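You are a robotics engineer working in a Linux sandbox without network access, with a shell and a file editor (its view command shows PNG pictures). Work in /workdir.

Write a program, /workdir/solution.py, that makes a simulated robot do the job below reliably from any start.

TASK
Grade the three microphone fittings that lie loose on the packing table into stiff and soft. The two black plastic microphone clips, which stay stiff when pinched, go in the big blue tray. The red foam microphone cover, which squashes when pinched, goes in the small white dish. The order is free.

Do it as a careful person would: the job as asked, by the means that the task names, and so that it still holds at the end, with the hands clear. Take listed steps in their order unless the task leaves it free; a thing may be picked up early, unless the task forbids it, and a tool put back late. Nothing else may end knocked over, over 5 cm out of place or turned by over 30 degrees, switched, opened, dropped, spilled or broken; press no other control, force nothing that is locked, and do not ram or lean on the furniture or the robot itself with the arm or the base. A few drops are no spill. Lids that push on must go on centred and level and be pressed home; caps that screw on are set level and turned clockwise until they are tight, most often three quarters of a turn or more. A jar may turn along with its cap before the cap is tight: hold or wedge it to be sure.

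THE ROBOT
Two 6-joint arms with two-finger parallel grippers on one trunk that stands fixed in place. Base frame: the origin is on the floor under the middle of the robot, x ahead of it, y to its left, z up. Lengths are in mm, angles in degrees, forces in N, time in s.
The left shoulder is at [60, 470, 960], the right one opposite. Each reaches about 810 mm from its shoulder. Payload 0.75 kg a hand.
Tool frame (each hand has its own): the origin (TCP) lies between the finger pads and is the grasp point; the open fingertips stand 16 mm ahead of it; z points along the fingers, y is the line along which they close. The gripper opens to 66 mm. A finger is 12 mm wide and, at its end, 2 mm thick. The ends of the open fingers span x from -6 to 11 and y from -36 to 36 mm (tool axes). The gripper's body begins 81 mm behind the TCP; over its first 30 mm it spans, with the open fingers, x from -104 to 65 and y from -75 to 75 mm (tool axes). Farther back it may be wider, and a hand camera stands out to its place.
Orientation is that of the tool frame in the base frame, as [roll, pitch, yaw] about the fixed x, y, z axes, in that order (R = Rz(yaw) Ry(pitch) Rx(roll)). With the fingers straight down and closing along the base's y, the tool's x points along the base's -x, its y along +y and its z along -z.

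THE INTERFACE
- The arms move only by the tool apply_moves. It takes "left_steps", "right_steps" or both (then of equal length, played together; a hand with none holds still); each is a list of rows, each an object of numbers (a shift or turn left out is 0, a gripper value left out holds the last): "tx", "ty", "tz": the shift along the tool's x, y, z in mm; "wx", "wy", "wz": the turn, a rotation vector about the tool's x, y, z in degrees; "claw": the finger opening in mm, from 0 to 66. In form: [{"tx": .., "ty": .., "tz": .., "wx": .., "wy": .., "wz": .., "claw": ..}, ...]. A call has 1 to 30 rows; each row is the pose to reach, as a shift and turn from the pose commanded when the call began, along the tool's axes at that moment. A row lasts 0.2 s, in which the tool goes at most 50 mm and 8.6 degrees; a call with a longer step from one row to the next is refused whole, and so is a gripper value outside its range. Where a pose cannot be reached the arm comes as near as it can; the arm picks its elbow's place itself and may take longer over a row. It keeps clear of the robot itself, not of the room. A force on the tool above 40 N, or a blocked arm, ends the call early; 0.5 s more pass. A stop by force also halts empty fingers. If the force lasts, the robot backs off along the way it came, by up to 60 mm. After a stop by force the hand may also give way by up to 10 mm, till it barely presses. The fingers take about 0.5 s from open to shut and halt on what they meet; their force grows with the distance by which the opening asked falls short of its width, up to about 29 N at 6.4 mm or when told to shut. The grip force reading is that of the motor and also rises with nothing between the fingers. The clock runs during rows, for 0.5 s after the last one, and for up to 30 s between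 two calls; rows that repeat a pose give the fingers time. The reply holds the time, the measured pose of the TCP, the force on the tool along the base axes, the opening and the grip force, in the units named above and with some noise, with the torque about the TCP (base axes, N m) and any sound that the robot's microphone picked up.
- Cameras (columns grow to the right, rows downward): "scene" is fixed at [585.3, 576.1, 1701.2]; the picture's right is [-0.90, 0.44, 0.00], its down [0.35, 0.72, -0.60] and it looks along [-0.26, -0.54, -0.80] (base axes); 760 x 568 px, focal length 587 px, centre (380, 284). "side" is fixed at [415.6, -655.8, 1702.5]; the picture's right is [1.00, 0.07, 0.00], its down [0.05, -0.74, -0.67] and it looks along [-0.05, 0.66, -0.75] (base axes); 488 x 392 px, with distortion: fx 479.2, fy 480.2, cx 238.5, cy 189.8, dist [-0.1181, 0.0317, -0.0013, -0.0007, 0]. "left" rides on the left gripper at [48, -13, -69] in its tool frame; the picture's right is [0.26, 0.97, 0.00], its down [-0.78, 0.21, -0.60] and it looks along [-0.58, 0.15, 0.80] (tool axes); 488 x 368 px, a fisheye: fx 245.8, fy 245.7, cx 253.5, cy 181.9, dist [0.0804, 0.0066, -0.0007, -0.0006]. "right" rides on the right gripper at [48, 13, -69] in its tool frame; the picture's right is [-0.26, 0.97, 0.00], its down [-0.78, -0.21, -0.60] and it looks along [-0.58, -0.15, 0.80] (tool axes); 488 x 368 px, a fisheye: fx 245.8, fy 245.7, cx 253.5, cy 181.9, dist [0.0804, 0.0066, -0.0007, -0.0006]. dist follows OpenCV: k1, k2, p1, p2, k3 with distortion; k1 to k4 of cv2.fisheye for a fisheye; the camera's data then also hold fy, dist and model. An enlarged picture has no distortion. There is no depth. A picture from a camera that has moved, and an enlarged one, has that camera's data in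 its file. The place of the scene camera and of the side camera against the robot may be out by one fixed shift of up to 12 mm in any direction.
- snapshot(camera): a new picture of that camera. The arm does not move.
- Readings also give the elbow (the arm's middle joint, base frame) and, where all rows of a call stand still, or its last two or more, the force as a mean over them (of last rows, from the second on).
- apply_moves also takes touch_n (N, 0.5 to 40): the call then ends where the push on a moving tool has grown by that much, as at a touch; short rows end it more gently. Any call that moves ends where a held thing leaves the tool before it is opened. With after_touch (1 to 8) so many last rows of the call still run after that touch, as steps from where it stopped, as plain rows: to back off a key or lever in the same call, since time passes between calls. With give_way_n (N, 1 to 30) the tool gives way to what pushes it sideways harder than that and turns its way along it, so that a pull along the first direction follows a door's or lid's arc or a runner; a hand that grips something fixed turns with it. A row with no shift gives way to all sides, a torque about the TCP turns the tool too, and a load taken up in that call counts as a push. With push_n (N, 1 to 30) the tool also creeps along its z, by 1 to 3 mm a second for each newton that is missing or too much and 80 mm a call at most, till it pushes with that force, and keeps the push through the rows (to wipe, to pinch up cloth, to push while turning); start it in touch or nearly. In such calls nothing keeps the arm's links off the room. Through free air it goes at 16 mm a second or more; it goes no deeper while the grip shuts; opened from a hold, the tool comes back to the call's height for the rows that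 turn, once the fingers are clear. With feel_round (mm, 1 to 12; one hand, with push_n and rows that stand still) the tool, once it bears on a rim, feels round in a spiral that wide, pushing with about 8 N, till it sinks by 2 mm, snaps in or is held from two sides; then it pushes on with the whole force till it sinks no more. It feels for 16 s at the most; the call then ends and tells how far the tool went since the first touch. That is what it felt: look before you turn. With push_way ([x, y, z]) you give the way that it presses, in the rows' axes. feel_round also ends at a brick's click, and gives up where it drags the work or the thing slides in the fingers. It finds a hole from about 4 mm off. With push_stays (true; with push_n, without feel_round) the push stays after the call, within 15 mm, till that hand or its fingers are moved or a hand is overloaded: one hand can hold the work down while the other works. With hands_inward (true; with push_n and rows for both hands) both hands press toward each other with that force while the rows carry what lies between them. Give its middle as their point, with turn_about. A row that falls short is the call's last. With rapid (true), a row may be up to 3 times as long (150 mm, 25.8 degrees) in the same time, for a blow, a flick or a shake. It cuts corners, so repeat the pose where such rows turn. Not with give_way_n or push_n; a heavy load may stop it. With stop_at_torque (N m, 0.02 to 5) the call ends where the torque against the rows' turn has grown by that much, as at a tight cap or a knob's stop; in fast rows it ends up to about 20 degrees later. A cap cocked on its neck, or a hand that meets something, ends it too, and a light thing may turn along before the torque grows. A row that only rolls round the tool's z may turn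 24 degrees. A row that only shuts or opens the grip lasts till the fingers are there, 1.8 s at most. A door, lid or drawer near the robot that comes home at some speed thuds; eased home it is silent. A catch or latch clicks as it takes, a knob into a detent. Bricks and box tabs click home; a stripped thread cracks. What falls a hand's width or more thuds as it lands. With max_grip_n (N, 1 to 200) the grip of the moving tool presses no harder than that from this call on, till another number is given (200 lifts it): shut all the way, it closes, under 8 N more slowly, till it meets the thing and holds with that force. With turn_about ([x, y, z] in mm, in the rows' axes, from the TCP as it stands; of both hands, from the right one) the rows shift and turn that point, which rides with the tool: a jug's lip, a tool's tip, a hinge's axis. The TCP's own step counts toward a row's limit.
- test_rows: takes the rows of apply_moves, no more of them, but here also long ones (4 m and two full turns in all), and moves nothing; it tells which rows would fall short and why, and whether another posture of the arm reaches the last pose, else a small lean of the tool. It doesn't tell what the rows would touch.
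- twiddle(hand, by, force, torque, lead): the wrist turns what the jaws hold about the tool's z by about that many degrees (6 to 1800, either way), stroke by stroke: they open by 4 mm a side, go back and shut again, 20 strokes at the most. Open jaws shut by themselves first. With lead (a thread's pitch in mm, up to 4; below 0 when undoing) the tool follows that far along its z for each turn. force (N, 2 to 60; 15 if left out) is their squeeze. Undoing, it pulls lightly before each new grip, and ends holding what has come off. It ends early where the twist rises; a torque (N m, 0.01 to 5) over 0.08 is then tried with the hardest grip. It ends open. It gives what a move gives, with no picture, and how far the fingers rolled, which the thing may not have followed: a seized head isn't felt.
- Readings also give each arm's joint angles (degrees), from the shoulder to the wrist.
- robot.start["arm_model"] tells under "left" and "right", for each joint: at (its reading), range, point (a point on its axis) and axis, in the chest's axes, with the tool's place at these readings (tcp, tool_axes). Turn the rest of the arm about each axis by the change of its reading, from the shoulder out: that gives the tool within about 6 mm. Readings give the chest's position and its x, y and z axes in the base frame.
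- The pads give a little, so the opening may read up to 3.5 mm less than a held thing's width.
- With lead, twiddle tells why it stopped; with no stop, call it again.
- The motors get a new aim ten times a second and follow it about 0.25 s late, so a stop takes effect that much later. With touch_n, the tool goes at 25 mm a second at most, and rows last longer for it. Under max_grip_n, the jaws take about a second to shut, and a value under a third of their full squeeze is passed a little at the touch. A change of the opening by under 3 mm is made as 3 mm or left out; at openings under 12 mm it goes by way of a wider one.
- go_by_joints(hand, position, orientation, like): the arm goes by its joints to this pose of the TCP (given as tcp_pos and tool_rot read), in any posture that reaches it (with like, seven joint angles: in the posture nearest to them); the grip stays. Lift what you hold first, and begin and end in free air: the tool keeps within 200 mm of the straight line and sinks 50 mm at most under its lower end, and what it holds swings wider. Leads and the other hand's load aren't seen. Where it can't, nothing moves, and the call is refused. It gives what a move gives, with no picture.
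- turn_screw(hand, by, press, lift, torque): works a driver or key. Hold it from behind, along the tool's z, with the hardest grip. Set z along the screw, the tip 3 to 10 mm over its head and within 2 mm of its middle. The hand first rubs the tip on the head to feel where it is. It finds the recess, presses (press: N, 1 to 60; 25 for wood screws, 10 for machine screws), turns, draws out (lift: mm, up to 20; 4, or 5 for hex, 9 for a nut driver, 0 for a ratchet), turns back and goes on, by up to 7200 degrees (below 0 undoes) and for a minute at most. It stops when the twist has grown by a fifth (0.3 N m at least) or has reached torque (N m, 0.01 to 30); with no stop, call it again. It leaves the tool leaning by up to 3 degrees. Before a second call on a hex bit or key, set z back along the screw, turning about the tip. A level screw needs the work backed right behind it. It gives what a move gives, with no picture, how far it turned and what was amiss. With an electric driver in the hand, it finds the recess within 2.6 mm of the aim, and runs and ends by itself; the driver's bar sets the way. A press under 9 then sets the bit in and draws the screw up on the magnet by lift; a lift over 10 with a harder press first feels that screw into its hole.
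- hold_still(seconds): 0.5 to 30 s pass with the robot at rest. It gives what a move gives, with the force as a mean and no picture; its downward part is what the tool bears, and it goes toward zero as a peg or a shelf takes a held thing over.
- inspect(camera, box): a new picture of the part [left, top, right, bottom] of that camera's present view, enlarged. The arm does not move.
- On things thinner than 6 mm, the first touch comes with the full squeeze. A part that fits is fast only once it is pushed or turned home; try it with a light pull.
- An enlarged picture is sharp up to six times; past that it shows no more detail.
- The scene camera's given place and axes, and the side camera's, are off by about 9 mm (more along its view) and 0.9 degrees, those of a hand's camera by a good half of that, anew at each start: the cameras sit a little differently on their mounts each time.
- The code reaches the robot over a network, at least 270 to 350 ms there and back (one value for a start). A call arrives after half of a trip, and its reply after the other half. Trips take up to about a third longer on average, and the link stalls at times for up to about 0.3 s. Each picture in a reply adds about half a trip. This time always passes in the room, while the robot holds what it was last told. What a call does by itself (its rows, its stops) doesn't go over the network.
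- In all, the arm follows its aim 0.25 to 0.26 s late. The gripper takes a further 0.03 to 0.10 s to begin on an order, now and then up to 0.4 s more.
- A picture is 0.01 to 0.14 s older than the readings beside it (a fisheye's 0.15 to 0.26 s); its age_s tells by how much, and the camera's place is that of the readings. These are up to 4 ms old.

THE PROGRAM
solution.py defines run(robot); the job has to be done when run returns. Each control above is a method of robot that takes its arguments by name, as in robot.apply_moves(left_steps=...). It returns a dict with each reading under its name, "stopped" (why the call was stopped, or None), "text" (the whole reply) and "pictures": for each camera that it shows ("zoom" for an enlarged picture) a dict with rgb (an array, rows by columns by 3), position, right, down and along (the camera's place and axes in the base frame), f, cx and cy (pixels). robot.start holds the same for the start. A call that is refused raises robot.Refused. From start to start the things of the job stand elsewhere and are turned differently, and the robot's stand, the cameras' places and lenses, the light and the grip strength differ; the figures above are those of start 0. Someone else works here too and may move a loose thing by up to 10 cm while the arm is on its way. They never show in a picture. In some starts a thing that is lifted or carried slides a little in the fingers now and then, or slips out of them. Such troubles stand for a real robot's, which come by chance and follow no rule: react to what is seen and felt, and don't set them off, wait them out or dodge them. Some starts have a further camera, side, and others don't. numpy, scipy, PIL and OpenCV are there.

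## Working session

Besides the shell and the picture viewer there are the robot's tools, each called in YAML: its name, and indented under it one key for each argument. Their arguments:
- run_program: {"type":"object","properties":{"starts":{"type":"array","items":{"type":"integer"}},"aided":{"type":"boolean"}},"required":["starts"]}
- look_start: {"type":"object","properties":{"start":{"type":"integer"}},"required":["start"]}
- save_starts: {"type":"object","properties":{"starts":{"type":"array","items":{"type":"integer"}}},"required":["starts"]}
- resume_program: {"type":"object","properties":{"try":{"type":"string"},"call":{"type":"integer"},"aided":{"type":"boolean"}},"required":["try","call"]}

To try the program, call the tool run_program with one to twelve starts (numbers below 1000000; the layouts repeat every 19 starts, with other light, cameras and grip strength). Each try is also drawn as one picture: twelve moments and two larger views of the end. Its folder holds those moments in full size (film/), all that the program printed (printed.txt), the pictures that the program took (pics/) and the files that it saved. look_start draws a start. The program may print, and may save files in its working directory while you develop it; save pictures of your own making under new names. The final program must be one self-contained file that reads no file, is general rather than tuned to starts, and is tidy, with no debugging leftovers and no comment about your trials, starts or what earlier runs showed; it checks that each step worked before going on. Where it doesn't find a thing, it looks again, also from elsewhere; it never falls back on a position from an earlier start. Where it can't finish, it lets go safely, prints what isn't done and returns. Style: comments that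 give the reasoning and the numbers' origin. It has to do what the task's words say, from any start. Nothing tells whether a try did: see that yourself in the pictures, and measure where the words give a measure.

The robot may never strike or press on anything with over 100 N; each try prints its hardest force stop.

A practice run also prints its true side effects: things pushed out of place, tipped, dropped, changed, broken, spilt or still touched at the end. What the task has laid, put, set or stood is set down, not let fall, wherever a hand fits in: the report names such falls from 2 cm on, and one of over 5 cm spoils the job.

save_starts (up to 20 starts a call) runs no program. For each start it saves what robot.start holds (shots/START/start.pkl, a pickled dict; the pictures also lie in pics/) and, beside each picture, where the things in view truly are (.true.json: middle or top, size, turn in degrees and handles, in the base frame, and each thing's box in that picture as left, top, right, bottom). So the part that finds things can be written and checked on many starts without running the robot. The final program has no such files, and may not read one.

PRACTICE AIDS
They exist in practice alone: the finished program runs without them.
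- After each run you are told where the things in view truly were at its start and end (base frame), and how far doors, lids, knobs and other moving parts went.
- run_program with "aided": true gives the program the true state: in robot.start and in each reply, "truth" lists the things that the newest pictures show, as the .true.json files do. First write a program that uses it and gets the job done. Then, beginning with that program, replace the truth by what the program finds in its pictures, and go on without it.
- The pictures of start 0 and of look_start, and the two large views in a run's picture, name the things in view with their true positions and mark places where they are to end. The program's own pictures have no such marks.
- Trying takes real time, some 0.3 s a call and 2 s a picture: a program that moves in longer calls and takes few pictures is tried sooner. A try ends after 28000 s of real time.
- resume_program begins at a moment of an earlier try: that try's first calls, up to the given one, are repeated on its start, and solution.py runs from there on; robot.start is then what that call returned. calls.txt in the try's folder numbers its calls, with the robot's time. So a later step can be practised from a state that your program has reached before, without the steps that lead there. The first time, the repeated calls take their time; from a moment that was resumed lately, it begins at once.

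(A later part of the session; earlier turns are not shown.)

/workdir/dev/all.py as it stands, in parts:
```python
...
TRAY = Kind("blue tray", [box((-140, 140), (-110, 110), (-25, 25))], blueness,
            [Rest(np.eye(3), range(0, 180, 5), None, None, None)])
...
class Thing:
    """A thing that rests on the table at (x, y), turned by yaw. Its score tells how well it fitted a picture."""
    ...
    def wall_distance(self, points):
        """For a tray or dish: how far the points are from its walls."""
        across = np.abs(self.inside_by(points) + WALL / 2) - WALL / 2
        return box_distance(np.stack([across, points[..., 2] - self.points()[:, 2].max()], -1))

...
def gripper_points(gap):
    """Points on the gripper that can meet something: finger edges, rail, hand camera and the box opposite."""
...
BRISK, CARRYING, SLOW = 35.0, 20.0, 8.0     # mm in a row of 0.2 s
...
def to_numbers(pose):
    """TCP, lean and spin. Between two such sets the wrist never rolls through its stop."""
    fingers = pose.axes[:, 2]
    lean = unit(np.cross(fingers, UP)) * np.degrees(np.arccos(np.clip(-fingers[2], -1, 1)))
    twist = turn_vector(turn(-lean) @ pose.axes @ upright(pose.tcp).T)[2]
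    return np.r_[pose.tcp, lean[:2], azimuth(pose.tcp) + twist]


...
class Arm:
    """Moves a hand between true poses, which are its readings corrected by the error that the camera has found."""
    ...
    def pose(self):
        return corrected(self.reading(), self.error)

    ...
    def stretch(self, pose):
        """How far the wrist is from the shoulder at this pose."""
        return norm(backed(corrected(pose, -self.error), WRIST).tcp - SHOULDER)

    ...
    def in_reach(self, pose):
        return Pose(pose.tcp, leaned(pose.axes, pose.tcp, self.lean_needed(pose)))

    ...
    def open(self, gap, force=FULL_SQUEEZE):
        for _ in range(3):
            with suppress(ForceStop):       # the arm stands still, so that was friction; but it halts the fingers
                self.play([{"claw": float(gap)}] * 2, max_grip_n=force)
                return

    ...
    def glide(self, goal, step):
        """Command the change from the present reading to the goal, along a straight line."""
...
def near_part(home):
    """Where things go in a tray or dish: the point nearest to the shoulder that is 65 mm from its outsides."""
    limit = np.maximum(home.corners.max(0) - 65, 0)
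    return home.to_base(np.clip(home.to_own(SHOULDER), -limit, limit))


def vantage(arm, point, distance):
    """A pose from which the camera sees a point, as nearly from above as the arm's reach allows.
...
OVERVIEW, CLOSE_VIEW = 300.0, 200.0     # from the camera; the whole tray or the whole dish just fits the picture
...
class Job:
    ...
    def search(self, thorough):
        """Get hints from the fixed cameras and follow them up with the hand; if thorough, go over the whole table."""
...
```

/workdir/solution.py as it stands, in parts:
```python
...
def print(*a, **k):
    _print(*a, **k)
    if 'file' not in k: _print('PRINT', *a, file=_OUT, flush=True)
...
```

View /workdir/runs/015_start1018/film.png

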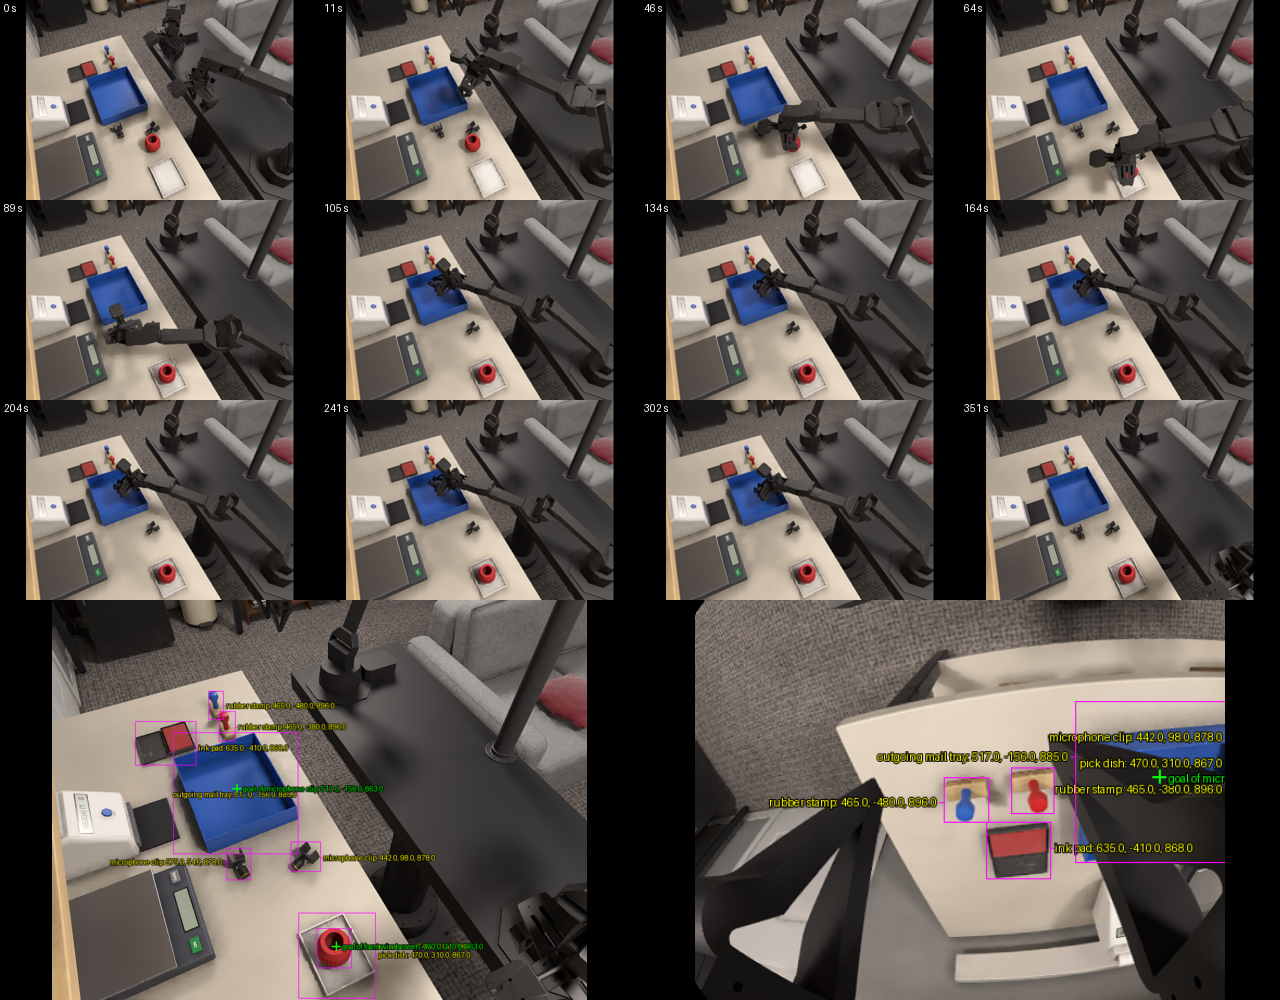

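```bash
cd /workdir/dev; grep -n -B22 -A22 "PRINT Trying" ../runs/015_start1000/out.txt | cut -c1-200; echo ------; grep -n -B10 -A14 "PRINT Trying" ../runs/015_start1006/out.txt | cut -c1-200; echo -----; grep -n -B6 -A4 "STOP" ../runs/015_start1014/out.txt | cut -c1-200
```

```text
105-LOOK 13 call 61 err [ 1.3  2.8 -2.7] (478.2, -108.1, 92, 0.99, 0.0) (426.1, 359.3, 92, 0.98) [('foam cover', 0, 428.8, 358.6, -1, 0.98), ('clip', 0, 487.2, -30.8, -173, 0.94), ('clip', 0, 506.9, 1
106-  grasp [497 161 900   8  -9  44] roll 0 twist 79 room 12
107-   glide 62 [497 161 900   8  -9  44] D 548 miss [ 0.9 -1.8  1.6] 0.3deg F 8 gap 50.1 q6 84 t 130.7
108-   call 63  ({'claw': 0.0}, {'max_grip_n': 200}) gap 33.0 F 30.0  {}
109-PRINT The clip, 34 mm wide, pinches to 33 mm: stiff.
110-== place call 63
111-  release [424 -24 903 -10  -7 -54] ('clip', 0, 431.8, -34.9, -144, 0.0) tilt 0 room 15
112-   glide 64 [498 160 979   8  -9  44] D 574 miss [ -1.1   0.4 -17.1] 1.7deg F 17 gap 33.0 q6 82 t 133.9
113-   glide 65 [498 160 979   8  -9  44] D 574 miss [ -0.9   0.2 -12.1] 1.3deg F 8 gap 33.0 q6 82 t 135.0
114-   glide 66 [498 160 979   8  -9  44] D 574 miss [0.5 0.4 2.7] 0.4deg F 13 gap 32.9 q6 82 t 136.3
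115-   glide 67 [424 -24 979 -14 -10 -54] D 591 miss [-1.1  4.5 22.8] 1.8deg F 32 gap 32.9 q6 -1 t 140.6
116-   glide 68 [424 -24 979 -14 -10 -54] D 591 miss [ 0.5 -3.9 -0.2] 0.6deg F 32 gap 32.9 q6 -1 t 142.0
117-     found [(0, 477.7, -28.0, -173, 0.62, 0.58, 35)] clip
118-LOOK 14 call 69 err [-1.4  2.3 -2.1] (472.0, -108.6, 92, 1.0, 0.51) (426.1, 359.3, 92, 0.98) [('foam cover', 0, 428.8, 358.6, -1, 0.98), ('clip', 0, 480.9, -31.4, -173, 0.0)]
119-  release [417 -25 903 -10  -7 -54] ('clip', 0, 424.9, -35.8, -144, 0.0) tilt 0 room 16
120-   glide 70 [417 -25 979 -14 -10 -54] D 589 miss [  3.1  -0.8 -16.3] 1.4deg F 21 gap 32.9 q6 -1 t 144.6
121-   glide 71 [417 -25 979 -14 -10 -54] D 589 miss [-2.8  1.1 -3.8] 1.0deg F 37 gap 32.9 q6 -1 t 145.7
122-== set_down call 71
123-   glide 72 [417 -25 933 -10  -7 -54] D 591 miss [-1.5 -1.  20.3] 2.0deg F 33 gap 32.9 q6 -1 t 147.2
124-   glide 73 [417 -25 933 -10  -7 -54] D 591 miss [ 0.1 -2.9 13.5] 1.6deg F 30 gap 32.9 q6 -1 t 148.4
125-   glide 74 [417 -25 933 -10  -7 -54] D 591 miss [ 3.  -2.8 12.5] 1.9deg F 33 gap 33.0 q6 -1 t 149.5
126-   glide 75 [417 -25 933 -10  -7 -54] D 591 miss [1.9 0.6 9.5] 0.8deg F 20 gap 33.1 q6 -1 t 150.5
127:PRINT Trying again, as something is in the way of the clip.
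128-== recover call 75
129-   call 76  ({'claw': 0.0}, {'max_grip_n': 200}) gap 32.9 F 29.8  {}
130-== place call 76
131-  release [417 -25 903 -10  -7 -54] ('clip', 0, 424.9, -35.8, -144, 0.0) tilt 0 room 16
132-   glide 77 [419 -25 979 -14 -10 -54] D 591 miss [ -1.6   2.3 -38.8] 4.0deg F 29 gap 32.9 q6 -1 t 153.1
133-   glide 78 [419 -25 979 -14 -10 -54] D 591 miss [ -0.1   0.7 -22.6] 2.6deg F 9 gap 32.9 q6 -1 t 154.3
134-   glide 79 [419 -25 979 -14 -10 -54] D 591 miss [ 0.7 -1.   5.7] 0.6deg F 8 gap 32.9 q6 -1 t 155.8
135-   glide 80 [417 -25 979 -14 -10 -54] D 589 miss [1.  0.9 0.9] 0.1deg F 38 gap 32.9 q6 -1 t 156.9
136-     found [(0, 477.9, -27.8, -173, 0.6, 0.53, 36)] clip
137-LOOK 15 call 81 err [-1.1  2.3 -2.1] (472.3, -108.4, 92, 1.0, 0.52) (426.1, 359.3, 92, 0.98) [('foam cover', 0, 428.8, 358.6, -1, 0.98), ('clip', 0, 481.3, -31.2, -173, 0.0)]
138-  release [417 -25 903 -10  -7 -54] ('clip', 0, 425.2, -35.7, -144, 0.0) tilt 0 room 16
139-   glide 82 [417 -25 979 -14 -10 -54] D 589 miss [0.3 0.8 0.6] 0.1deg F 30 gap 32.9 q6 -1 t 159.6
140-== set_down call 82
141-   glide 83 [417 -25 933 -10  -7 -54] D 591 miss [-1.1  0.1 20.3] 2.0deg F 35 gap 32.9 q6 -1 t 161.3
142-   glide 84 [417 -25 933 -10  -7 -54] D 591 miss [ 0.1 -1.8  8. ] 1.1deg F 32 gap 32.9 q6 -1 t 162.6
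143-   glide 85 [417 -25 933 -10  -7 -54] D 591 miss [-0.5 -1.3  7.4] 0.8deg F 21 gap 32.9 q6 -1 t 163.8
144-   glide 86 [417 -25 899 -10  -7 -54] D 583 miss [ 1.6 -3.  15.4] 1.8deg F 32 gap 32.9 q6 -1 t 165.8
145-   call 87  ({'claw': 0.0}, {'max_grip_n': 3.0}) gap 34.1 F 2.0  {}
146-   glide 88 [417 -25 899 -10  -7 -54] D 583 miss [ -1.    2.3 -15.4] 1.3deg F 7 gap 33.8 q6 -1 t 168.5
147-   glide 89 [417 -25 899 -10  -7 -54] D 583 miss [-1.8  3.2 -9.9] 1.7deg F 15 gap 33.8 q6 -1 t 169.7
148-   call 90  ({'claw': 44.0}, {'max_grip_n': 200}) gap 43.8 F 0.1  {}
149-   glide 91 [417 -23 948 -10  -8 -54] D 592 miss [-1.2  0.8 -5.7] 1.0deg F 9 gap 43.8 q6 -1 t 172.8
------
122-     found [(0, 492.2, -46.3, -176, 0.71, 0.61, 44)] clip
123-LOOK 15 call 77 err [ 1.5 -1.8  4. ] (463.9, -120.1, 87, 1.0, 0.57) (421.3, 363.2, 85, 1.0) [('foam cover', 0, 421.8, 367.4, -1, 0.97), ('clip', 0, 492.8, -49.9, -175, 0.0)]
124-  release [417 -32 903 -10  -7 -55] ('clip', 0, 424.4, -43.0, -145, 0.0) tilt 0 room 15
125-   glide 78 [417 -32 979 -15 -10 -55] D 589 miss [-2.  -2.5 -3.6] 0.6deg F 20 gap 33.0 q6 1 t 154.8
126-== set_down call 78
127-   glide 79 [417 -32 933 -11  -8 -55] D 592 miss [-1.4 -0.8  2.7] 0.5deg F 34 gap 33.0 q6 1 t 156.2
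128-   glide 80 [417 -32 899 -10  -7 -55] D 587 miss [1.1 0.1 3.5] 0.2deg F 8 gap 33.0 q6 1 t 158.0
129-   call 81  ({'claw': 44.0}, {'max_grip_n': 200}) gap 43.9 F 0.1  {}
130-   glide 82 [418 -32 961 -13 -10 -55] D 590 miss [ -0.4   1.3 -31.4] 3.1deg F 11 gap 43.9 q6 1 t 160.8
131-   call 83   gap 43.9 F 0.1 STOP stopped in row 2 (left hand): the force on the tool passed its limit at 40 N (the readings are from after the stop); the commanded pose is now the measured one {}
132:PRINT Trying again, as the left hand was stopped in row 2 (left hand): the force on the tool passed its limit at 40 N (the readings are from after the stop); the commanded pose is now the measured
133-== recover call 83
134-   glide 84 [419 -33 990 -16 -11 -55] D 589 miss [  0.1  -0.3 -28. ] 3.0deg F 13 gap 43.9 q6 1 t 163.4
135-   glide 85 [419 -33 990 -16 -11 -55] D 589 miss [-0.4 -0.4  3.1] 0.5deg F 40 gap 43.9 q6 1 t 164.6
136-   call 86  ({'claw': 66.0}, {'max_grip_n': 200}) gap 66.0 F 0.1  {}
137-   glide 87 [ 386   35 1072  -11   -8  -54] D 579 miss [ 0.6 -2.6  2.3] 1.0deg F 33 gap 66.0 q6 -1 t 167.6
138-     found [(0, 495.3, -50.5, -175, 0.84, 1.0, 39), (0, 426.1, -47.1, -143, 0.81, 1.0, 31)] clip
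139-LOOK 16 call 88 err [ 2.5 -1.9  3.6] (466.1, -120.7, 87, 1.0, 0.78) (421.3, 363.2, 85, 1.0) [('foam cover', 0, 421.8, 367.4, -1, 0.97), ('clip', 0, 495.3, -50.5, -175, 0.84), ('clip', 0, 426.1, -4
140-== check_home call 88
141-   glide 89 [ 429  379 1120    2    6  -16] D 529 miss [-1.5  6.4  0.7] 1.5deg F 12 gap 66.0 q6 -2 t 172.7
142-     found [(0, 414.3, 365.7, 0, 0.97, 1.0, 7)] foam cover
143-LOOK 17 call 90 err [ 2.5 -1.9  3.6] (466.1, -120.7, 87, 1.0, 0.12) (411.6, 365.2, 87, 0.99) [('clip', 0, 495.3, -50.5, -175, 0.84), ('clip', 0, 426.1, -47.1, -143, 0.81), ('foam cover', 0, 414.3,
144-== finish call 90
145-   glide 91 [ 300  520 1130    0    0    0] D 434 miss [1.3 1.6 4.5] 1.0deg F 16 gap 66.0 q6 -12 t 176.3
146-PRINT Done: 1 of 1 foam cover(s) in the white dish.
-----
92-   glide 53 [527 -93 979 -48 -23 -71] D 589 miss [-2.3 -0.4  9.1] 0.3deg F 27 gap 32.8 q6 -36 t 119.9
93-== set_down call 53
94-   glide 54 [527 -93 938 -45 -20 -71] D 591 miss [ 0.2 -1.2 21.9] 2.2deg F 28 gap 32.8 q6 -35 t 121.3
95-   glide 55 [527 -93 938 -45 -20 -71] D 591 miss [ 0.9 -0.1  1.1] 0.4deg F 20 gap 32.8 q6 -35 t 122.5
96-   glide 56 [527 -93 904 -44 -19 -71] D 591 miss [2.1 0.8 4.2] 0.5deg F 17 gap 32.8 q6 -34 t 124.3
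97-   call 57  ({'claw': 44.0}, {'max_grip_n': 200}) gap 43.8 F 0.0  {}
98:   call 58   gap 43.8 F 0.1 STOP stopped in row 4 (left hand): the force on the tool passed its limit at 40 N (the readings are from after the stop); the commanded pose is now the measured one {}
99-   glide 59 [529 -92 963 -47 -22 -71] D 590 miss [ -1.5  -0.6 -35.6] 2.9deg F 8 gap 43.8 q6 -35 t 128.7
100-   glide 60 [529 -92 963 -47 -22 -71] D 590 miss [-0.2 -0.5  4.4] 0.7deg F 21 gap 43.8 q6 -35 t 130.0
101-   call 61  ({'claw': 66.0}, {'max_grip_n': 200}) gap 65.8 F 0.1  {}
102-== check_home call 61
```

```bash
cd /workdir/dev; sed -n 44,52p ../runs/015_start1018/calls.txt | cut -c1-400; tail -30 ../runs/015_start1018/out.txt | cut -c1-200; cat evalplan.py; grep -h "  release" ../runs/01[0-5]*/out.txt | grep clip | awk '{$1=$1};1' | sort | uniq | awk '{print}' | cut -c1-110 | tail -80
```

```text
44 100.5 s apply_moves
45 103.4 s apply_moves
46 104.7 s apply_moves
47 105.0 s snapshot
48 107.0 s apply_moves
49 108.2 s apply_moves
50 111.6 s apply_moves
51 112.7 s apply_moves
52 114.0 s apply_moves
  release [ 518 -144  911  -48  -37  -52] ('clip', 0, 516.5, -142.9, 38, 0.0) tilt 20 room 8
   glide 184 [ 506 -127  979  -45  -35  -53] D 589 miss [ 0.2 -1.5 -7.9] 0.1deg F 26 gap 32.8 q6 0 t 317.6
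   glide 185 [ 506 -127  979  -45  -35  -53] D 589 miss [-0.5 -0.4 -9. ] 0.7deg F 7 gap 32.8 q6 0 t 318.7
   glide 186 [ 506 -127  979  -45  -35  -53] D 589 miss [ -0.7  -0.3 -10.1] 0.8deg F 29 gap 32.8 q6 0 t 319.8
   glide 187 [ 506 -127  979  -45  -35  -53] D 589 miss [-0.4  0.2 -9.4] 1.0deg F 26 gap 32.8 q6 -0 t 321.0
   glide 188 [ 506 -127  979  -45  -35  -53] D 589 miss [1.1 0.5 0.7] 0.4deg F 30 gap 32.8 q6 1 t 322.3
   glide 189 [ 518 -144  979  -52  -40  -52] D 591 miss [-0.6  3.4 35.7] 2.4deg F 26 gap 32.8 q6 1 t 323.7
   glide 190 [ 518 -144  979  -52  -40  -52] D 591 miss [ 0.2 -1.4  2.7] 0.3deg F 29 gap 32.8 q6 1 t 325.0
LOOK 30 call 191 err [-4.7  3.9 -2.2] (535.3, -161.1, 91, 0.9, 0.03) (486.0, 316.5, 91, 0.98) [('clip', 0, 459.7, 96.3, -74, 0.83), ('foam cover', 0, 488.8, 314.8, 2, 0.97)]
   call 192   gap 32.8 F 32.8 STOP stopped in row 3 (left hand): the force on the tool passed its limit at 40 N (the readings are from after the stop); the commanded pose is now the measured one {}
PRINT Trying again, as the left hand was stopped in row 3 (left hand): the force on the tool passed its limit at 40 N (the readings are from after the stop); the commanded pose is now the measured one
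== finish call 192
== put_back call 192
   glide 193 [ 504 -125  979  -44  -34  -52] D 589 miss [ 0.5 -1.9 -9.8] 0.3deg F 21 gap 32.8 q6 0 t 328.7
   glide 194 [ 504 -125  979  -44  -34  -52] D 589 miss [-0.6 -0.8 -9.4] 0.5deg F 14 gap 32.8 q6 0 t 330.0
   glide 195 [ 504 -125  979  -44  -34  -52] D 589 miss [-1.4 -1.2 -6.3] 0.7deg F 29 gap 32.8 q6 0 t 331.1
   glide 196 [580  38 979 -44 -10 -86] D 591 miss [-0.3  1.3 26.1] 2.4deg F 31 gap 32.8 q6 -63 t 334.1
   glide 197 [580  38 979 -44 -10 -86] D 591 miss [0.9 0.8 3.8] 0.8deg F 7 gap 32.8 q6 -64 t 335.3
== set_down call 197
   glide 198 [580  38 929 -41  -8 -85] D 591 miss [ 0.9  0.5 -0.3] 0.4deg F 14 gap 32.8 q6 -63 t 336.8
   glide 199 [580  38 895 -40  -6 -84] D 591 miss [-0.4  0.8 -1.7] 0.2deg F 29 gap 32.8 q6 -65 t 338.7
   call 200  ({'claw': 44.0}, {'max_grip_n': 200}) gap 43.9 F 0.0  {}
   glide 201 [580  39 952 -42  -9 -85] D 590 miss [ -1.9   0.  -28.5] 2.4deg F 37 gap 43.9 q6 -64 t 342.1
   glide 202 [580  39 952 -42  -9 -85] D 590 miss [-0.5 -0.5 -1.8] 0.3deg F 16 gap 43.9 q6 -64 t 343.4
   call 203  ({'claw': 66.0}, {'max_grip_n': 200}) gap 65.7 F 0.0  {}
   glide 204 [579  38 990 -44 -11 -86] D 591 miss [ 0.6  0.9 -2.7] 0.5deg F 25 gap 65.7 q6 -64 t 346.0
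   glide 205 [ 300  520 1130    0    0    0] D 453 miss [-5.2  4.  -6.1] 3.3deg F 8 gap 65.7 q6 -17 t 350.7
PRINT Done: 1 of 1 foam cover(s) in the white dish.
PRINT Not done: 0 of 2 clip(s) in the blue tray.
cpu 87
import pickle,json,glob,sys,time
exec(open('all.py').read());exec('def truth'+open('evalfix.py').read().split("def truth")[1].split("if __name__")[0])
class R: pass
for i in range(19):
    T=truth(i);r=R();r.start=pickle.load(open(f'../shots/{i}/start.pkl','rb'));j=Job(r)
    mk=lambda k,t:Thing(k,k.rests[0],*t['centre'][:2],t.get('yaw',0))
    j.tray,j.dish=mk(TRAY,T['tray'][0]),mk(DISH,T['dish'][0]);j.fittings=[mk(FOAM,T['foam'][0])]+[mk(CLIP,t) for t in T['clip'][:2]]
    o=[];t0=time.time()
    for t in list(j.fittings):
        g=j.choose_grasp(t);j.fittings.remove(t);j.grasp=g;rel=j.choose_release()
        rg=room_left(g.pose.tcp+gripper_points(g.gap)@g.pose.axes.T,j.others());rr=room_left(rel.pose.tcp+gripper_points(g.release_gap)@rel.pose.axes.T,j.others())
        n=to_numbers(g.pose);m=to_numbers(rel.pose)
        o.append('G l%2.0f r%3.0f tw%4.0f rm%2.0f > (%3.0f,%4.0f) l%2.0f t%2.0f tw%3.0f rm%2.0f'%(norm(n[3:5]),turn_vector(g.square.T@g.pose.axes)[0],n[5]-azimuth(n),rg,m[0],m[1],norm(m[3:5]),np.degrees(np.arccos(min(1,(rel.pose.axes@g.square.T)[2,2]))),m[5]-azimuth(m),rr))
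        j.fittings.append(rel.thing);j.grasp=None
    print('%2d'%i,' | '.join(o[1:]),'|',o[0][:23],'%.0fs'%(time.time()-t0),np.round(r.start['pictures']['scene']['position']).astype(int))
release [472 -6 902 -19 -4 -84] ('clip', 0, 474.6, -21.2, -174, 0.0) tilt 4 room 11
release [472 -8 902 -19 -4 -84] ('clip', 0, 474.1, -23.1, -174, 0.0) tilt 4 room 11
release [472 -88 902 -26 -19 -54] ('clip', 0, 466.3, -79.3, 36, 0.0) tilt 0 room 12
release [473 -16 902 -18 -6 -85] ('clip', 0, 475.7, -31.3, -175, 0.0) tilt 8 room 11
release [473 -63 902 -35 -5 -88] ('clip', 0, 475.6, -81.2, -177, 0.0) tilt 8 room 8
release [473 -79 902 -26 -19 -53] ('clip', 0, 482.6, -92.3, -143, 0.0) tilt 0 room 12
release [473 -81 902 -26 -19 -53] ('clip', 0, 482.8, -94.1, -143, 0.0) tilt 0 room 12
release [474 -62 902 -35 -5 -88] ('clip', 0, 476.5, -80.6, -177, 0.0) tilt 8 room 8
release [475 -10 902 -18 -6 -85] ('clip', 0, 478.0, -25.0, -175, 0.0) tilt 8 room 9
release [475 -12 902 -19 -4 -85] ('clip', 0, 477.0, -27.4, -174, 0.0) tilt 4 room 11
release [475 -7 902 -19 -4 -84] ('clip', 0, 477.1, -21.8, -174, 0.0) tilt 4 room 12
release [476 -76 902 -30 -12 -68] ('clip', 0, 481.9, -91.5, -158, 0.0) tilt 0 room 12
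release [477 -11 902 -18 -6 -85] ('clip', 0, 479.5, -26.1, -174, 0.0) tilt 8 room 12
release [479 -37 902 -18 -15 -50] ('clip', 0, 471.3, -27.7, 40, 0.0) tilt 0 room 12
release [479 -53 902 -30 -8 -87] ('clip', 0, 482.2, -70.9, -176, 0.0) tilt 12 room 9
release [480 -16 923 -16 -12 -54] ('clip', 2, 482.0, -18.7, 55, 0.0) tilt 8 room 12
release [480 -37 902 -18 -15 -50] ('clip', 0, 473.0, -28.1, 40, 0.0) tilt 0 room 12
release [481 -12 923 -16 -12 -54] ('clip', 2, 482.5, -15.1, 55, 0.0) tilt 8 room 12
release [481 -13 902 -23 -4 -85] ('clip', 0, 482.9, -28.5, -174, 0.0) tilt 4 room 12
release [481 -14 902 -22 -6 -85] ('clip', 0, 484.2, -29.7, -174, 0.0) tilt 8 room 14
release [481 -19 902 -18 -8 -69] ('clip', 0, 486.7, -33.3, -159, 0.0) tilt 4 room 12
release [481 -89 901 -44 -5 -83] ('clip', 0, 479.5, -80.7, 7, 0.0) tilt 0 room 3
release [482 -15 902 -22 -6 -85] ('clip', 0, 485.3, -31.1, -174, 0.0) tilt 8 room 15
release [482 -82 903 -47 -7 -84] ('clip', 0, 482.2, -74.5, 7, 0.0) tilt 4 room 5
release [484 -22 902 -22 -8 -85] ('clip', 0, 488.1, -38.4, -175, 0.0) tilt 12 room 9
release [484 -6 902 -22 -6 -84] ('clip', 0, 487.3, -22.1, -174, 0.0) tilt 8 room 13
release [484 -6 902 -22 -6 -84] ('clip', 0, 487.4, -21.9, -173, 0.0) tilt 8 room 14
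release [484 -7 902 -22 -6 -84] ('clip', 0, 487.2, -23.1, -174, 0.0) tilt 8 room 14
release [485 -7 902 -22 -6 -84] ('clip', 0, 487.8, -23.0, -174, 0.0) tilt 8 room 13
release [486 -18 902 -22 -6 -85] ('clip', 0, 488.9, -33.7, -174, 0.0) tilt 8 room 12
release [486 -29 908 -16 -17 -38] ('clip', 0, 477.9, -23.5, 52, 0.0) tilt 8 room 12
release [486 -80 910 -30 -20 -56] ('clip', 0, 482.0, -74.6, 34, 0.0) tilt 12 room 12
release [487 -6 902 -22 -6 -84] ('clip', 0, 490.5, -21.9, -173, 0.0) tilt 8 room 14
release [487 -73 910 -30 -20 -57] ('clip', 0, 483.6, -66.6, 33, 0.0) tilt 12 room 12
release [487 -78 901 -33 -14 -73] ('clip', 0, 494.1, -95.6, -162, 0.0) tilt 12 room 10
release [488 -4 902 -23 -5 -84] ('clip', 0, 490.9, -19.9, -173, 0.0) tilt 4 room 12
release [489 -12 902 -18 -9 -69] ('clip', 0, 495.0, -26.9, -159, 0.0) tilt 8 room 13
release [489 -62 901 -29 -14 -72] ('clip', 0, 496.6, -80.0, -161, 0.0) tilt 16 room 12
release [490 -22 908 -16 -18 -37] ('clip', 0, 481.7, -15.9, 52, 0.0) tilt 8 room 13
release [491 -73 910 -30 -20 -57] ('clip', 0, 487.2, -66.8, 33, 0.0) tilt 12 room 12
release [492 -39 901 -25 -12 -70] ('clip', 0, 499.1, -55.4, -160, 0.0) tilt 12 room 14
release [492 -86 901 -44 -6 -82] ('clip', 0, 490.5, -77.7, 8, 0.0) tilt 0 room 3
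release [493 -19 908 -16 -18 -37] ('clip', 0, 484.0, -12.9, 52, 0.0) tilt 8 room 9
release [493 -80 903 -47 -8 -83] ('clip', 0, 492.8, -72.2, 8, 0.0) tilt 4 room 4
release [494 -15 902 -21 -11 -63] ('clip', 0, 488.9, -4.5, 27, 0.0) tilt 0 room 12
release [495 -19 908 -19 -14 -53] ('clip', 0, 488.9, -11.0, 37, 0.0) tilt 8 room 15
release [495 -68 903 -33 -14 -72] ('clip', 1, 495.0, -64.2, 19, 0.0) tilt 12 room 10
release [495 -71 901 -33 -14 -72] ('clip', 0, 501.7, -88.8, -162, 0.0) tilt 12 room 10
release [497 -14 902 -26 -19 -54] ('clip', 0, 507.3, -27.4, -144, 0.0) tilt 0 room 12
release [497 -70 901 -33 -14 -72] ('clip', 0, 504.7, -87.9, -161, 0.0) tilt 12 room 10
release [498 -14 902 -26 -19 -54] ('clip', 0, 507.7, -27.2, -144, 0.0) tilt 0 room 12
release [498 -15 902 -21 -11 -63] ('clip', 0, 492.9, -4.6, 27, 0.0) tilt 0 room 12
release [498 -2 902 -22 -7 -83] ('clip', 0, 502.1, -17.6, -172, 0.0) tilt 8 room 10
release [499 -70 901 -33 -14 -72] ('clip', 0, 505.8, -88.0, -161, 0.0) tilt 12 room 10
release [499 -90 909 -41 -16 -73] ('clip', 0, 498.1, -83.6, 18, 0.0) tilt 12 room 12
release [500 -21 898 -25 -13 -69] ('clip', 1, 505.4, -32.6, -159, 0.0) tilt 12 room 12
release [502 -67 903 -33 -14 -72] ('clip', 1, 501.8, -63.7, 19, 0.0) tilt 12 room 10
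release [504 -73 902 -33 -23 -55] ('clip', 0, 515.0, -88.2, -145, 0.0) tilt 0 room 1
release [506 -73 901 -36 -16 -71] ('clip', 0, 514.0, -91.6, -160, 0.0) tilt 12 room 7
release [510 19 903 -15 -13 -50] ('clip', 0, 519.8, 7.3, -140, 0.0) tilt 0 room 12
release [516 -73 900 -34 -21 -64] ('clip', 0, 526.2, -90.9, -153, 0.0) tilt 16 room 12
release [518 -85 906 -40 -17 -70] ('clip', 0, 516.3, -78.2, 21, 0.0) tilt 8 room 9
release [519 -83 901 -41 -16 -70] ('clip', 0, 525.9, -101.0, -159, 0.0) tilt 4 room 3
release [520 -75 907 -36 -16 -69] ('clip', 0, 518.4, -67.4, 21, 0.0) tilt 8 room 8
release [521 -34 910 -25 -20 -51] ('clip', 0, 516.2, -28.0, 39, 0.0) tilt 12 room 12
release [524 -67 902 -32 -24 -54] ('clip', 0, 535.0, -82.0, -144, 0.0) tilt 0 room 1
release [527 -93 908 -44 -19 -71] ('clip', 0, 526.0, -87.5, 20, 0.0) tilt 12 room 8
release [528 -81 909 -40 -18 -70] ('clip', 0, 526.7, -74.4, 21, 0.0) tilt 12 room 8
release [529 -72 900 -37 -24 -64] ('clip', 0, 540.1, -90.7, -153, 0.0) tilt 20 room 12
release [530 -12 902 -29 -11 -82] ('clip', 0, 534.6, -29.3, -171, 0.0) tilt 12 room 11
release [530 -12 902 -29 -11 -82] ('clip', 0, 534.9, -29.2, -171, 0.0) tilt 12 room 11
release [530 -89 910 -43 -20 -71] ('clip', 0, 529.5, -84.6, 20, 0.0) tilt 16 room 9
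release [531 -26 910 -25 -20 -50] ('clip', 0, 526.4, -19.8, 40, 0.0) tilt 12 room 12
release [535 -85 909 -35 -26 -53] ('clip', 0, 531.8, -80.6, 37, 0.0) tilt 12 room 7
release [536 -71 903 -44 -19 -69] ('clip', 0, 533.8, -64.0, 22, 0.0) tilt 4 room 5
release [541 -69 903 -44 -19 -68] ('clip', 0, 538.7, -62.1, 22, 0.0) tilt 4 room 5
release [541 -74 906 -44 -19 -69] ('clip', 0, 539.5, -68.0, 22, 0.0) tilt 8 room 5
release [545 -87 910 -46 -22 -69] ('clip', 0, 544.7, -82.3, 22, 0.0) tilt 16 room 7
release [545 37 902 -18 -16 -47] ('clip', 0, 555.4, 26.0, -137, 0.0) tilt 0 room 12
release [549 -68 906 -43 -20 -68] ('clip', 0, 547.6, -62.1, 23, 0.0) tilt 8 room 4
```

```bash
cd /workdir/dev; cat > fstat.py <<'E'
import re,glob,numpy as np,sys
rows=[]
for f in sorted(glob.glob('../runs/0*/out.txt')):
    if not any(p in f for p in sys.argv[1:]): continue
    r=[]
    for l in open(f):
        m=re.search(r'glide (\d+) \[(.*?)\] D (\d+) miss \[(.*?)\] .*? F (\d+)',l)
        if m and int(m[3])<700: r.append((int(m[3]),int(m[5]),float(m[4].split()[2])))
    if r:
        r=np.array(r);rows.append(r)
        hi=r[r[:,0]>586]
        print(f[8:-8],'n',len(r),'Fmax>586',hi[:,1].max() if len(hi) else None,'stops',open(f).read().count('STOP'),end=' | ')
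r=np.vstack(rows);print()
for lo,hi in ((400,520),(520,550),(550,565),(565,575),(575,583),(583,588),(588,600)):
    s=r[(r[:,0]>=lo)&(r[:,0]<hi)]
    if len(s):print(lo,hi,len(s),'F p50 %.0f p90 %.0f p99 %.0f max %.0f'%(*np.percentile(s[:,1],[50,90,99]),s[:,1].max()),' |dz| p90 %.0f max %.0f'%(np.percentile(abs(s[:,2]),90),abs(s[:,2]).max()))
E
python3 fstat.py 009_ 010_ 011_ 012_ 013_ 014_ 015_
cp ../solution.py /tmp/sol_dev.py
cat all.py > ../solution.py; cat >> ../solution.py <<'E'

def run(robot):
    arm = Arm(robot, "left"); arm.error = np.array([-4.7, 3.9, -2.2])
    tray = Thing(TRAY, TRAY.rests[0], 535.3, -161.1, 91)
    def rep(tag):
        r = arm.reply; p = arm.pose(); pts = p.tcp + gripper_points(33) @ p.axes.T
        t = [t['centre'] for t in robot.snapshot(camera='scene')['truth'] if 'tray' in t['name'] and 'centre' in t]
        print(tag, np.round(to_numbers(p)), 'D %.0f' % arm.stretch(p), 'F', r['left_wrist_force'], 'low %.0f' % pts[:, 2].min(), 'wall %.0f' % tray.wall_distance(pts).min(), t, r['stopped'] and 'STOP')
    rep('start')
    goal = vantage(arm, near_part(tray), OVERVIEW)
    for i in range(4):
        with suppress(Mishap): arm.glide(arm.in_reach(goal), BRISK)
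        rep(i)
E
```

```text
009_start11 n 61 Fmax>586 34.0 stops 0 | 009_start16 n 57 Fmax>586 36.0 stops 0 | 009_start22 n 48 Fmax>586 31.0 stops 0 | 009_start24 n 64 Fmax>586 40.0 stops 4 | 009_start29 n 51 Fmax>586 33.0 stops 0 | 009_start34 n 46 Fmax>586 34.0 stops 0 | 010_start102 n 59 Fmax>586 35.0 stops 0 | 010_start121 n 79 Fmax>586 34.0 stops 2 | 010_start144 n 51 Fmax>586 38.0 stops 2 | 010_start167 n 51 Fmax>586 36.0 stops 0 | 010_start180 n 52 Fmax>586 35.0 stops 0 | 010_start203 n 49 Fmax>586 34.0 stops 0 | 010_start215 n 46 Fmax>586 35.0 stops 1 | 010_start239 n 51 Fmax>586 36.0 stops 0 | 011_start40 n 74 Fmax>586 37.0 stops 0 | 011_start43 n 80 Fmax>586 35.0 stops 2 | 011_start47 n 80 Fmax>586 30.0 stops 0 | 011_start52 n 71 Fmax>586 31.0 stops 0 | 012_start41 n 73 Fmax>586 None stops 0 | 012_start44 n 192 Fmax>586 41.0 stops 18 | 012_start45 n 94 Fmax>586 38.0 stops 1 | 012_start49 n 173 Fmax>586 39.0 stops 13 | 013_start41 n 77 Fmax>586 35.0 stops 0 | 013_start44 n 69 Fmax>586 37.0 stops 1 | 013_start45 n 94 Fmax>586 39.0 stops 2 | 013_start49 n 87 Fmax>586 36.0 stops 5 | 014_start41 n 104 Fmax>586 32.0 stops 0 | 014_start46 n 81 Fmax>586 34.0 stops 0 | 014_start47 n 96 Fmax>586 36.0 stops 0 | 015_start1000 n 63 Fmax>586 39.0 stops 0 | 015_start1001 n 53 Fmax>586 37.0 stops 0 | 015_start1002 n 52 Fmax>586 38.0 stops 0 | 015_start1003 n 50 Fmax>586 37.0 stops 0 | 015_start1005 n 48 Fmax>586 36.0 stops 0 | 015_start1006 n 55 Fmax>586 40.0 stops 1 | 015_start1010 n 51 Fmax>586 33.0 stops 0 | 015_start1014 n 56 Fmax>586 39.0 stops 1 | 015_start1015 n 49 Fmax>586 33.0 stops 0 | 015_start1018 n 119 Fmax>586 39.0 stops 22 | 
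400 520 817 F p50 9 p90 17 p99 21 max 23  |dz| p90 17 max 27
520 550 309 F p50 12 p90 22 p99 26 max 27  |dz| p90 18 max 39
550 565 188 F p50 13 p90 27 p99 36 max 39  |dz| p90 24 max 42
565 575 276 F p50 22 p90 28 p99 31 max 33  |dz| p90 20 max 43
575 583 206 F p50 26 p90 30 p99 34 max 36  |dz| p90 18 max 29
583 588 83 F p50 18 p90 30 p99 34 max 35  |dz| p90 27 max 30
588 600 909 F p50 20 p90 34 p99 39 max 41  |dz| p90 30 max 54
```

resume_program:
  try: "015_start1018"
  call: 47
  aided: true

```text
start 1018: the program ran to its end; ended at 114 s after 9 calls; force stops 2, the hardest at 40 N; side effects: clip is still touched; picture: runs/016_start1018/film.png
truly, at the start (base frame, mm): microphone clip middle [442.0, 98.0, 878.0], turned -73.0 degrees; outgoing mail tray top [520.0, -160.0, 863.0], turned 90.0 degrees; microphone clip middle [574.0, 46.0, 878.0], turned 3.0 degrees; foam windscreen middle [470.0, 170.0, 895.0]; pick dish top [470.0, 310.0, 863.0], turned 90.0 degrees; pick dish middle [470.0, 310.0, 867.0], turned 90.0 degrees; outgoing mail tray middle [520.0, -160.0, 885.0], turned 90.0 degrees; rubber stamp middle [465.0, -380.0, 896.0], turned -90.0 degrees
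truly, at the end (base frame, mm): microphone clip middle [442.0, 98.0, 878.0], turned -73.0 degrees; outgoing mail tray top [520.0, -160.0, 863.0], turned 90.0 degrees; microphone clip middle [420.0, 27.0, 1070.0], turned 36.0 degrees; foam windscreen middle [474.0, 310.0, 898.0]; pick dish top [470.0, 310.0, 863.0], turned 90.0 degrees; outgoing mail tray middle [520.0, -160.0, 885.0], turned 90.0 degrees; rubber stamp middle [465.0, -480.0, 896.0], turned -90.0 degrees; rubber stamp middle [465.0, -380.0, 896.0], turned -90.0 degrees; postal scale tare key middle [707.0, 30.0, 893.0], slid to -0.0 (shut 0.0, open 3.0); pick dish middle [470.0, 310.0, 867.0], turned 90.0 degrees; postal scale power key middle [707.0, 190.0, 893.0], slid to -0.0 (shut 0.0, open 3.0); postage print key middle [797.0, -150.0, 952.0], slid to -0.0 (shut 0.0, open 3.0); ink pad middle [635.0, -410.0, 868.0], turned -90.0 degrees; postal scale middle [815.0, 110.0, 875.0], turned -90.0 degrees
truly, parts that move: sealer timer knob turns from 0 (shut) to 270 (open) degrees: 0 at the start, 0 to 0 on the way, 0 at the end; postal scale tare key slides from 0 (shut) to 3 (open) mm: -0 at the start, -0 to -0 on the way, -0 at the end; postal scale power key slides from 0 (shut) to 3 (open) mm: -0 at the start, -0 to -0 on the way, -0 at the end; postage print key slides from 0 (shut) to 3 (open) mm: -0 at the start, -0 to -0 on the way, -0 at the end; sealer arm turns from 0 (shut) to 22 (open) degrees: -0 at the start, -0 to -0 on the way, -0 at the end; scale pan slides from 0 (shut) to 10 (open) mm: 0.6 at the start, 0.6 to 0.6 on the way, 0.6 at the end
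start [ 518. -147.  980.  -52.  -40.  -53.] D 593 F [-21.9, 27.0, -2.0] low 954 wall 45 [[520.0, -160.0, 885.0]] None
0 [ 509. -128.  946.  -45.  -35.  -53.] D 585 F [-15.1, 20.1, 0.8] low 930 wall 25 [[520.0, -160.0, 885.0]] STOP
1 [ 494. -108.  931.  -39.  -30.  -52.] D 576 F [-16.4, 20.9, -0.6] low 915 wall 22 [[520.0, -160.0, 885.0]] STOP
2 [ 429.    6. 1050.  -20.  -15.  -52.] D 574 F [0.5, -2.0, -7.7] low 1032 wall 124 [[520.0, -160.0, 885.0]] None
3 [ 427.   14. 1077.  -20.  -16.  -52.] D 576 F [0.9, -2.2, -7.4] low 1058 wall 151 [[520.0, -160.0, 885.0]] None
```

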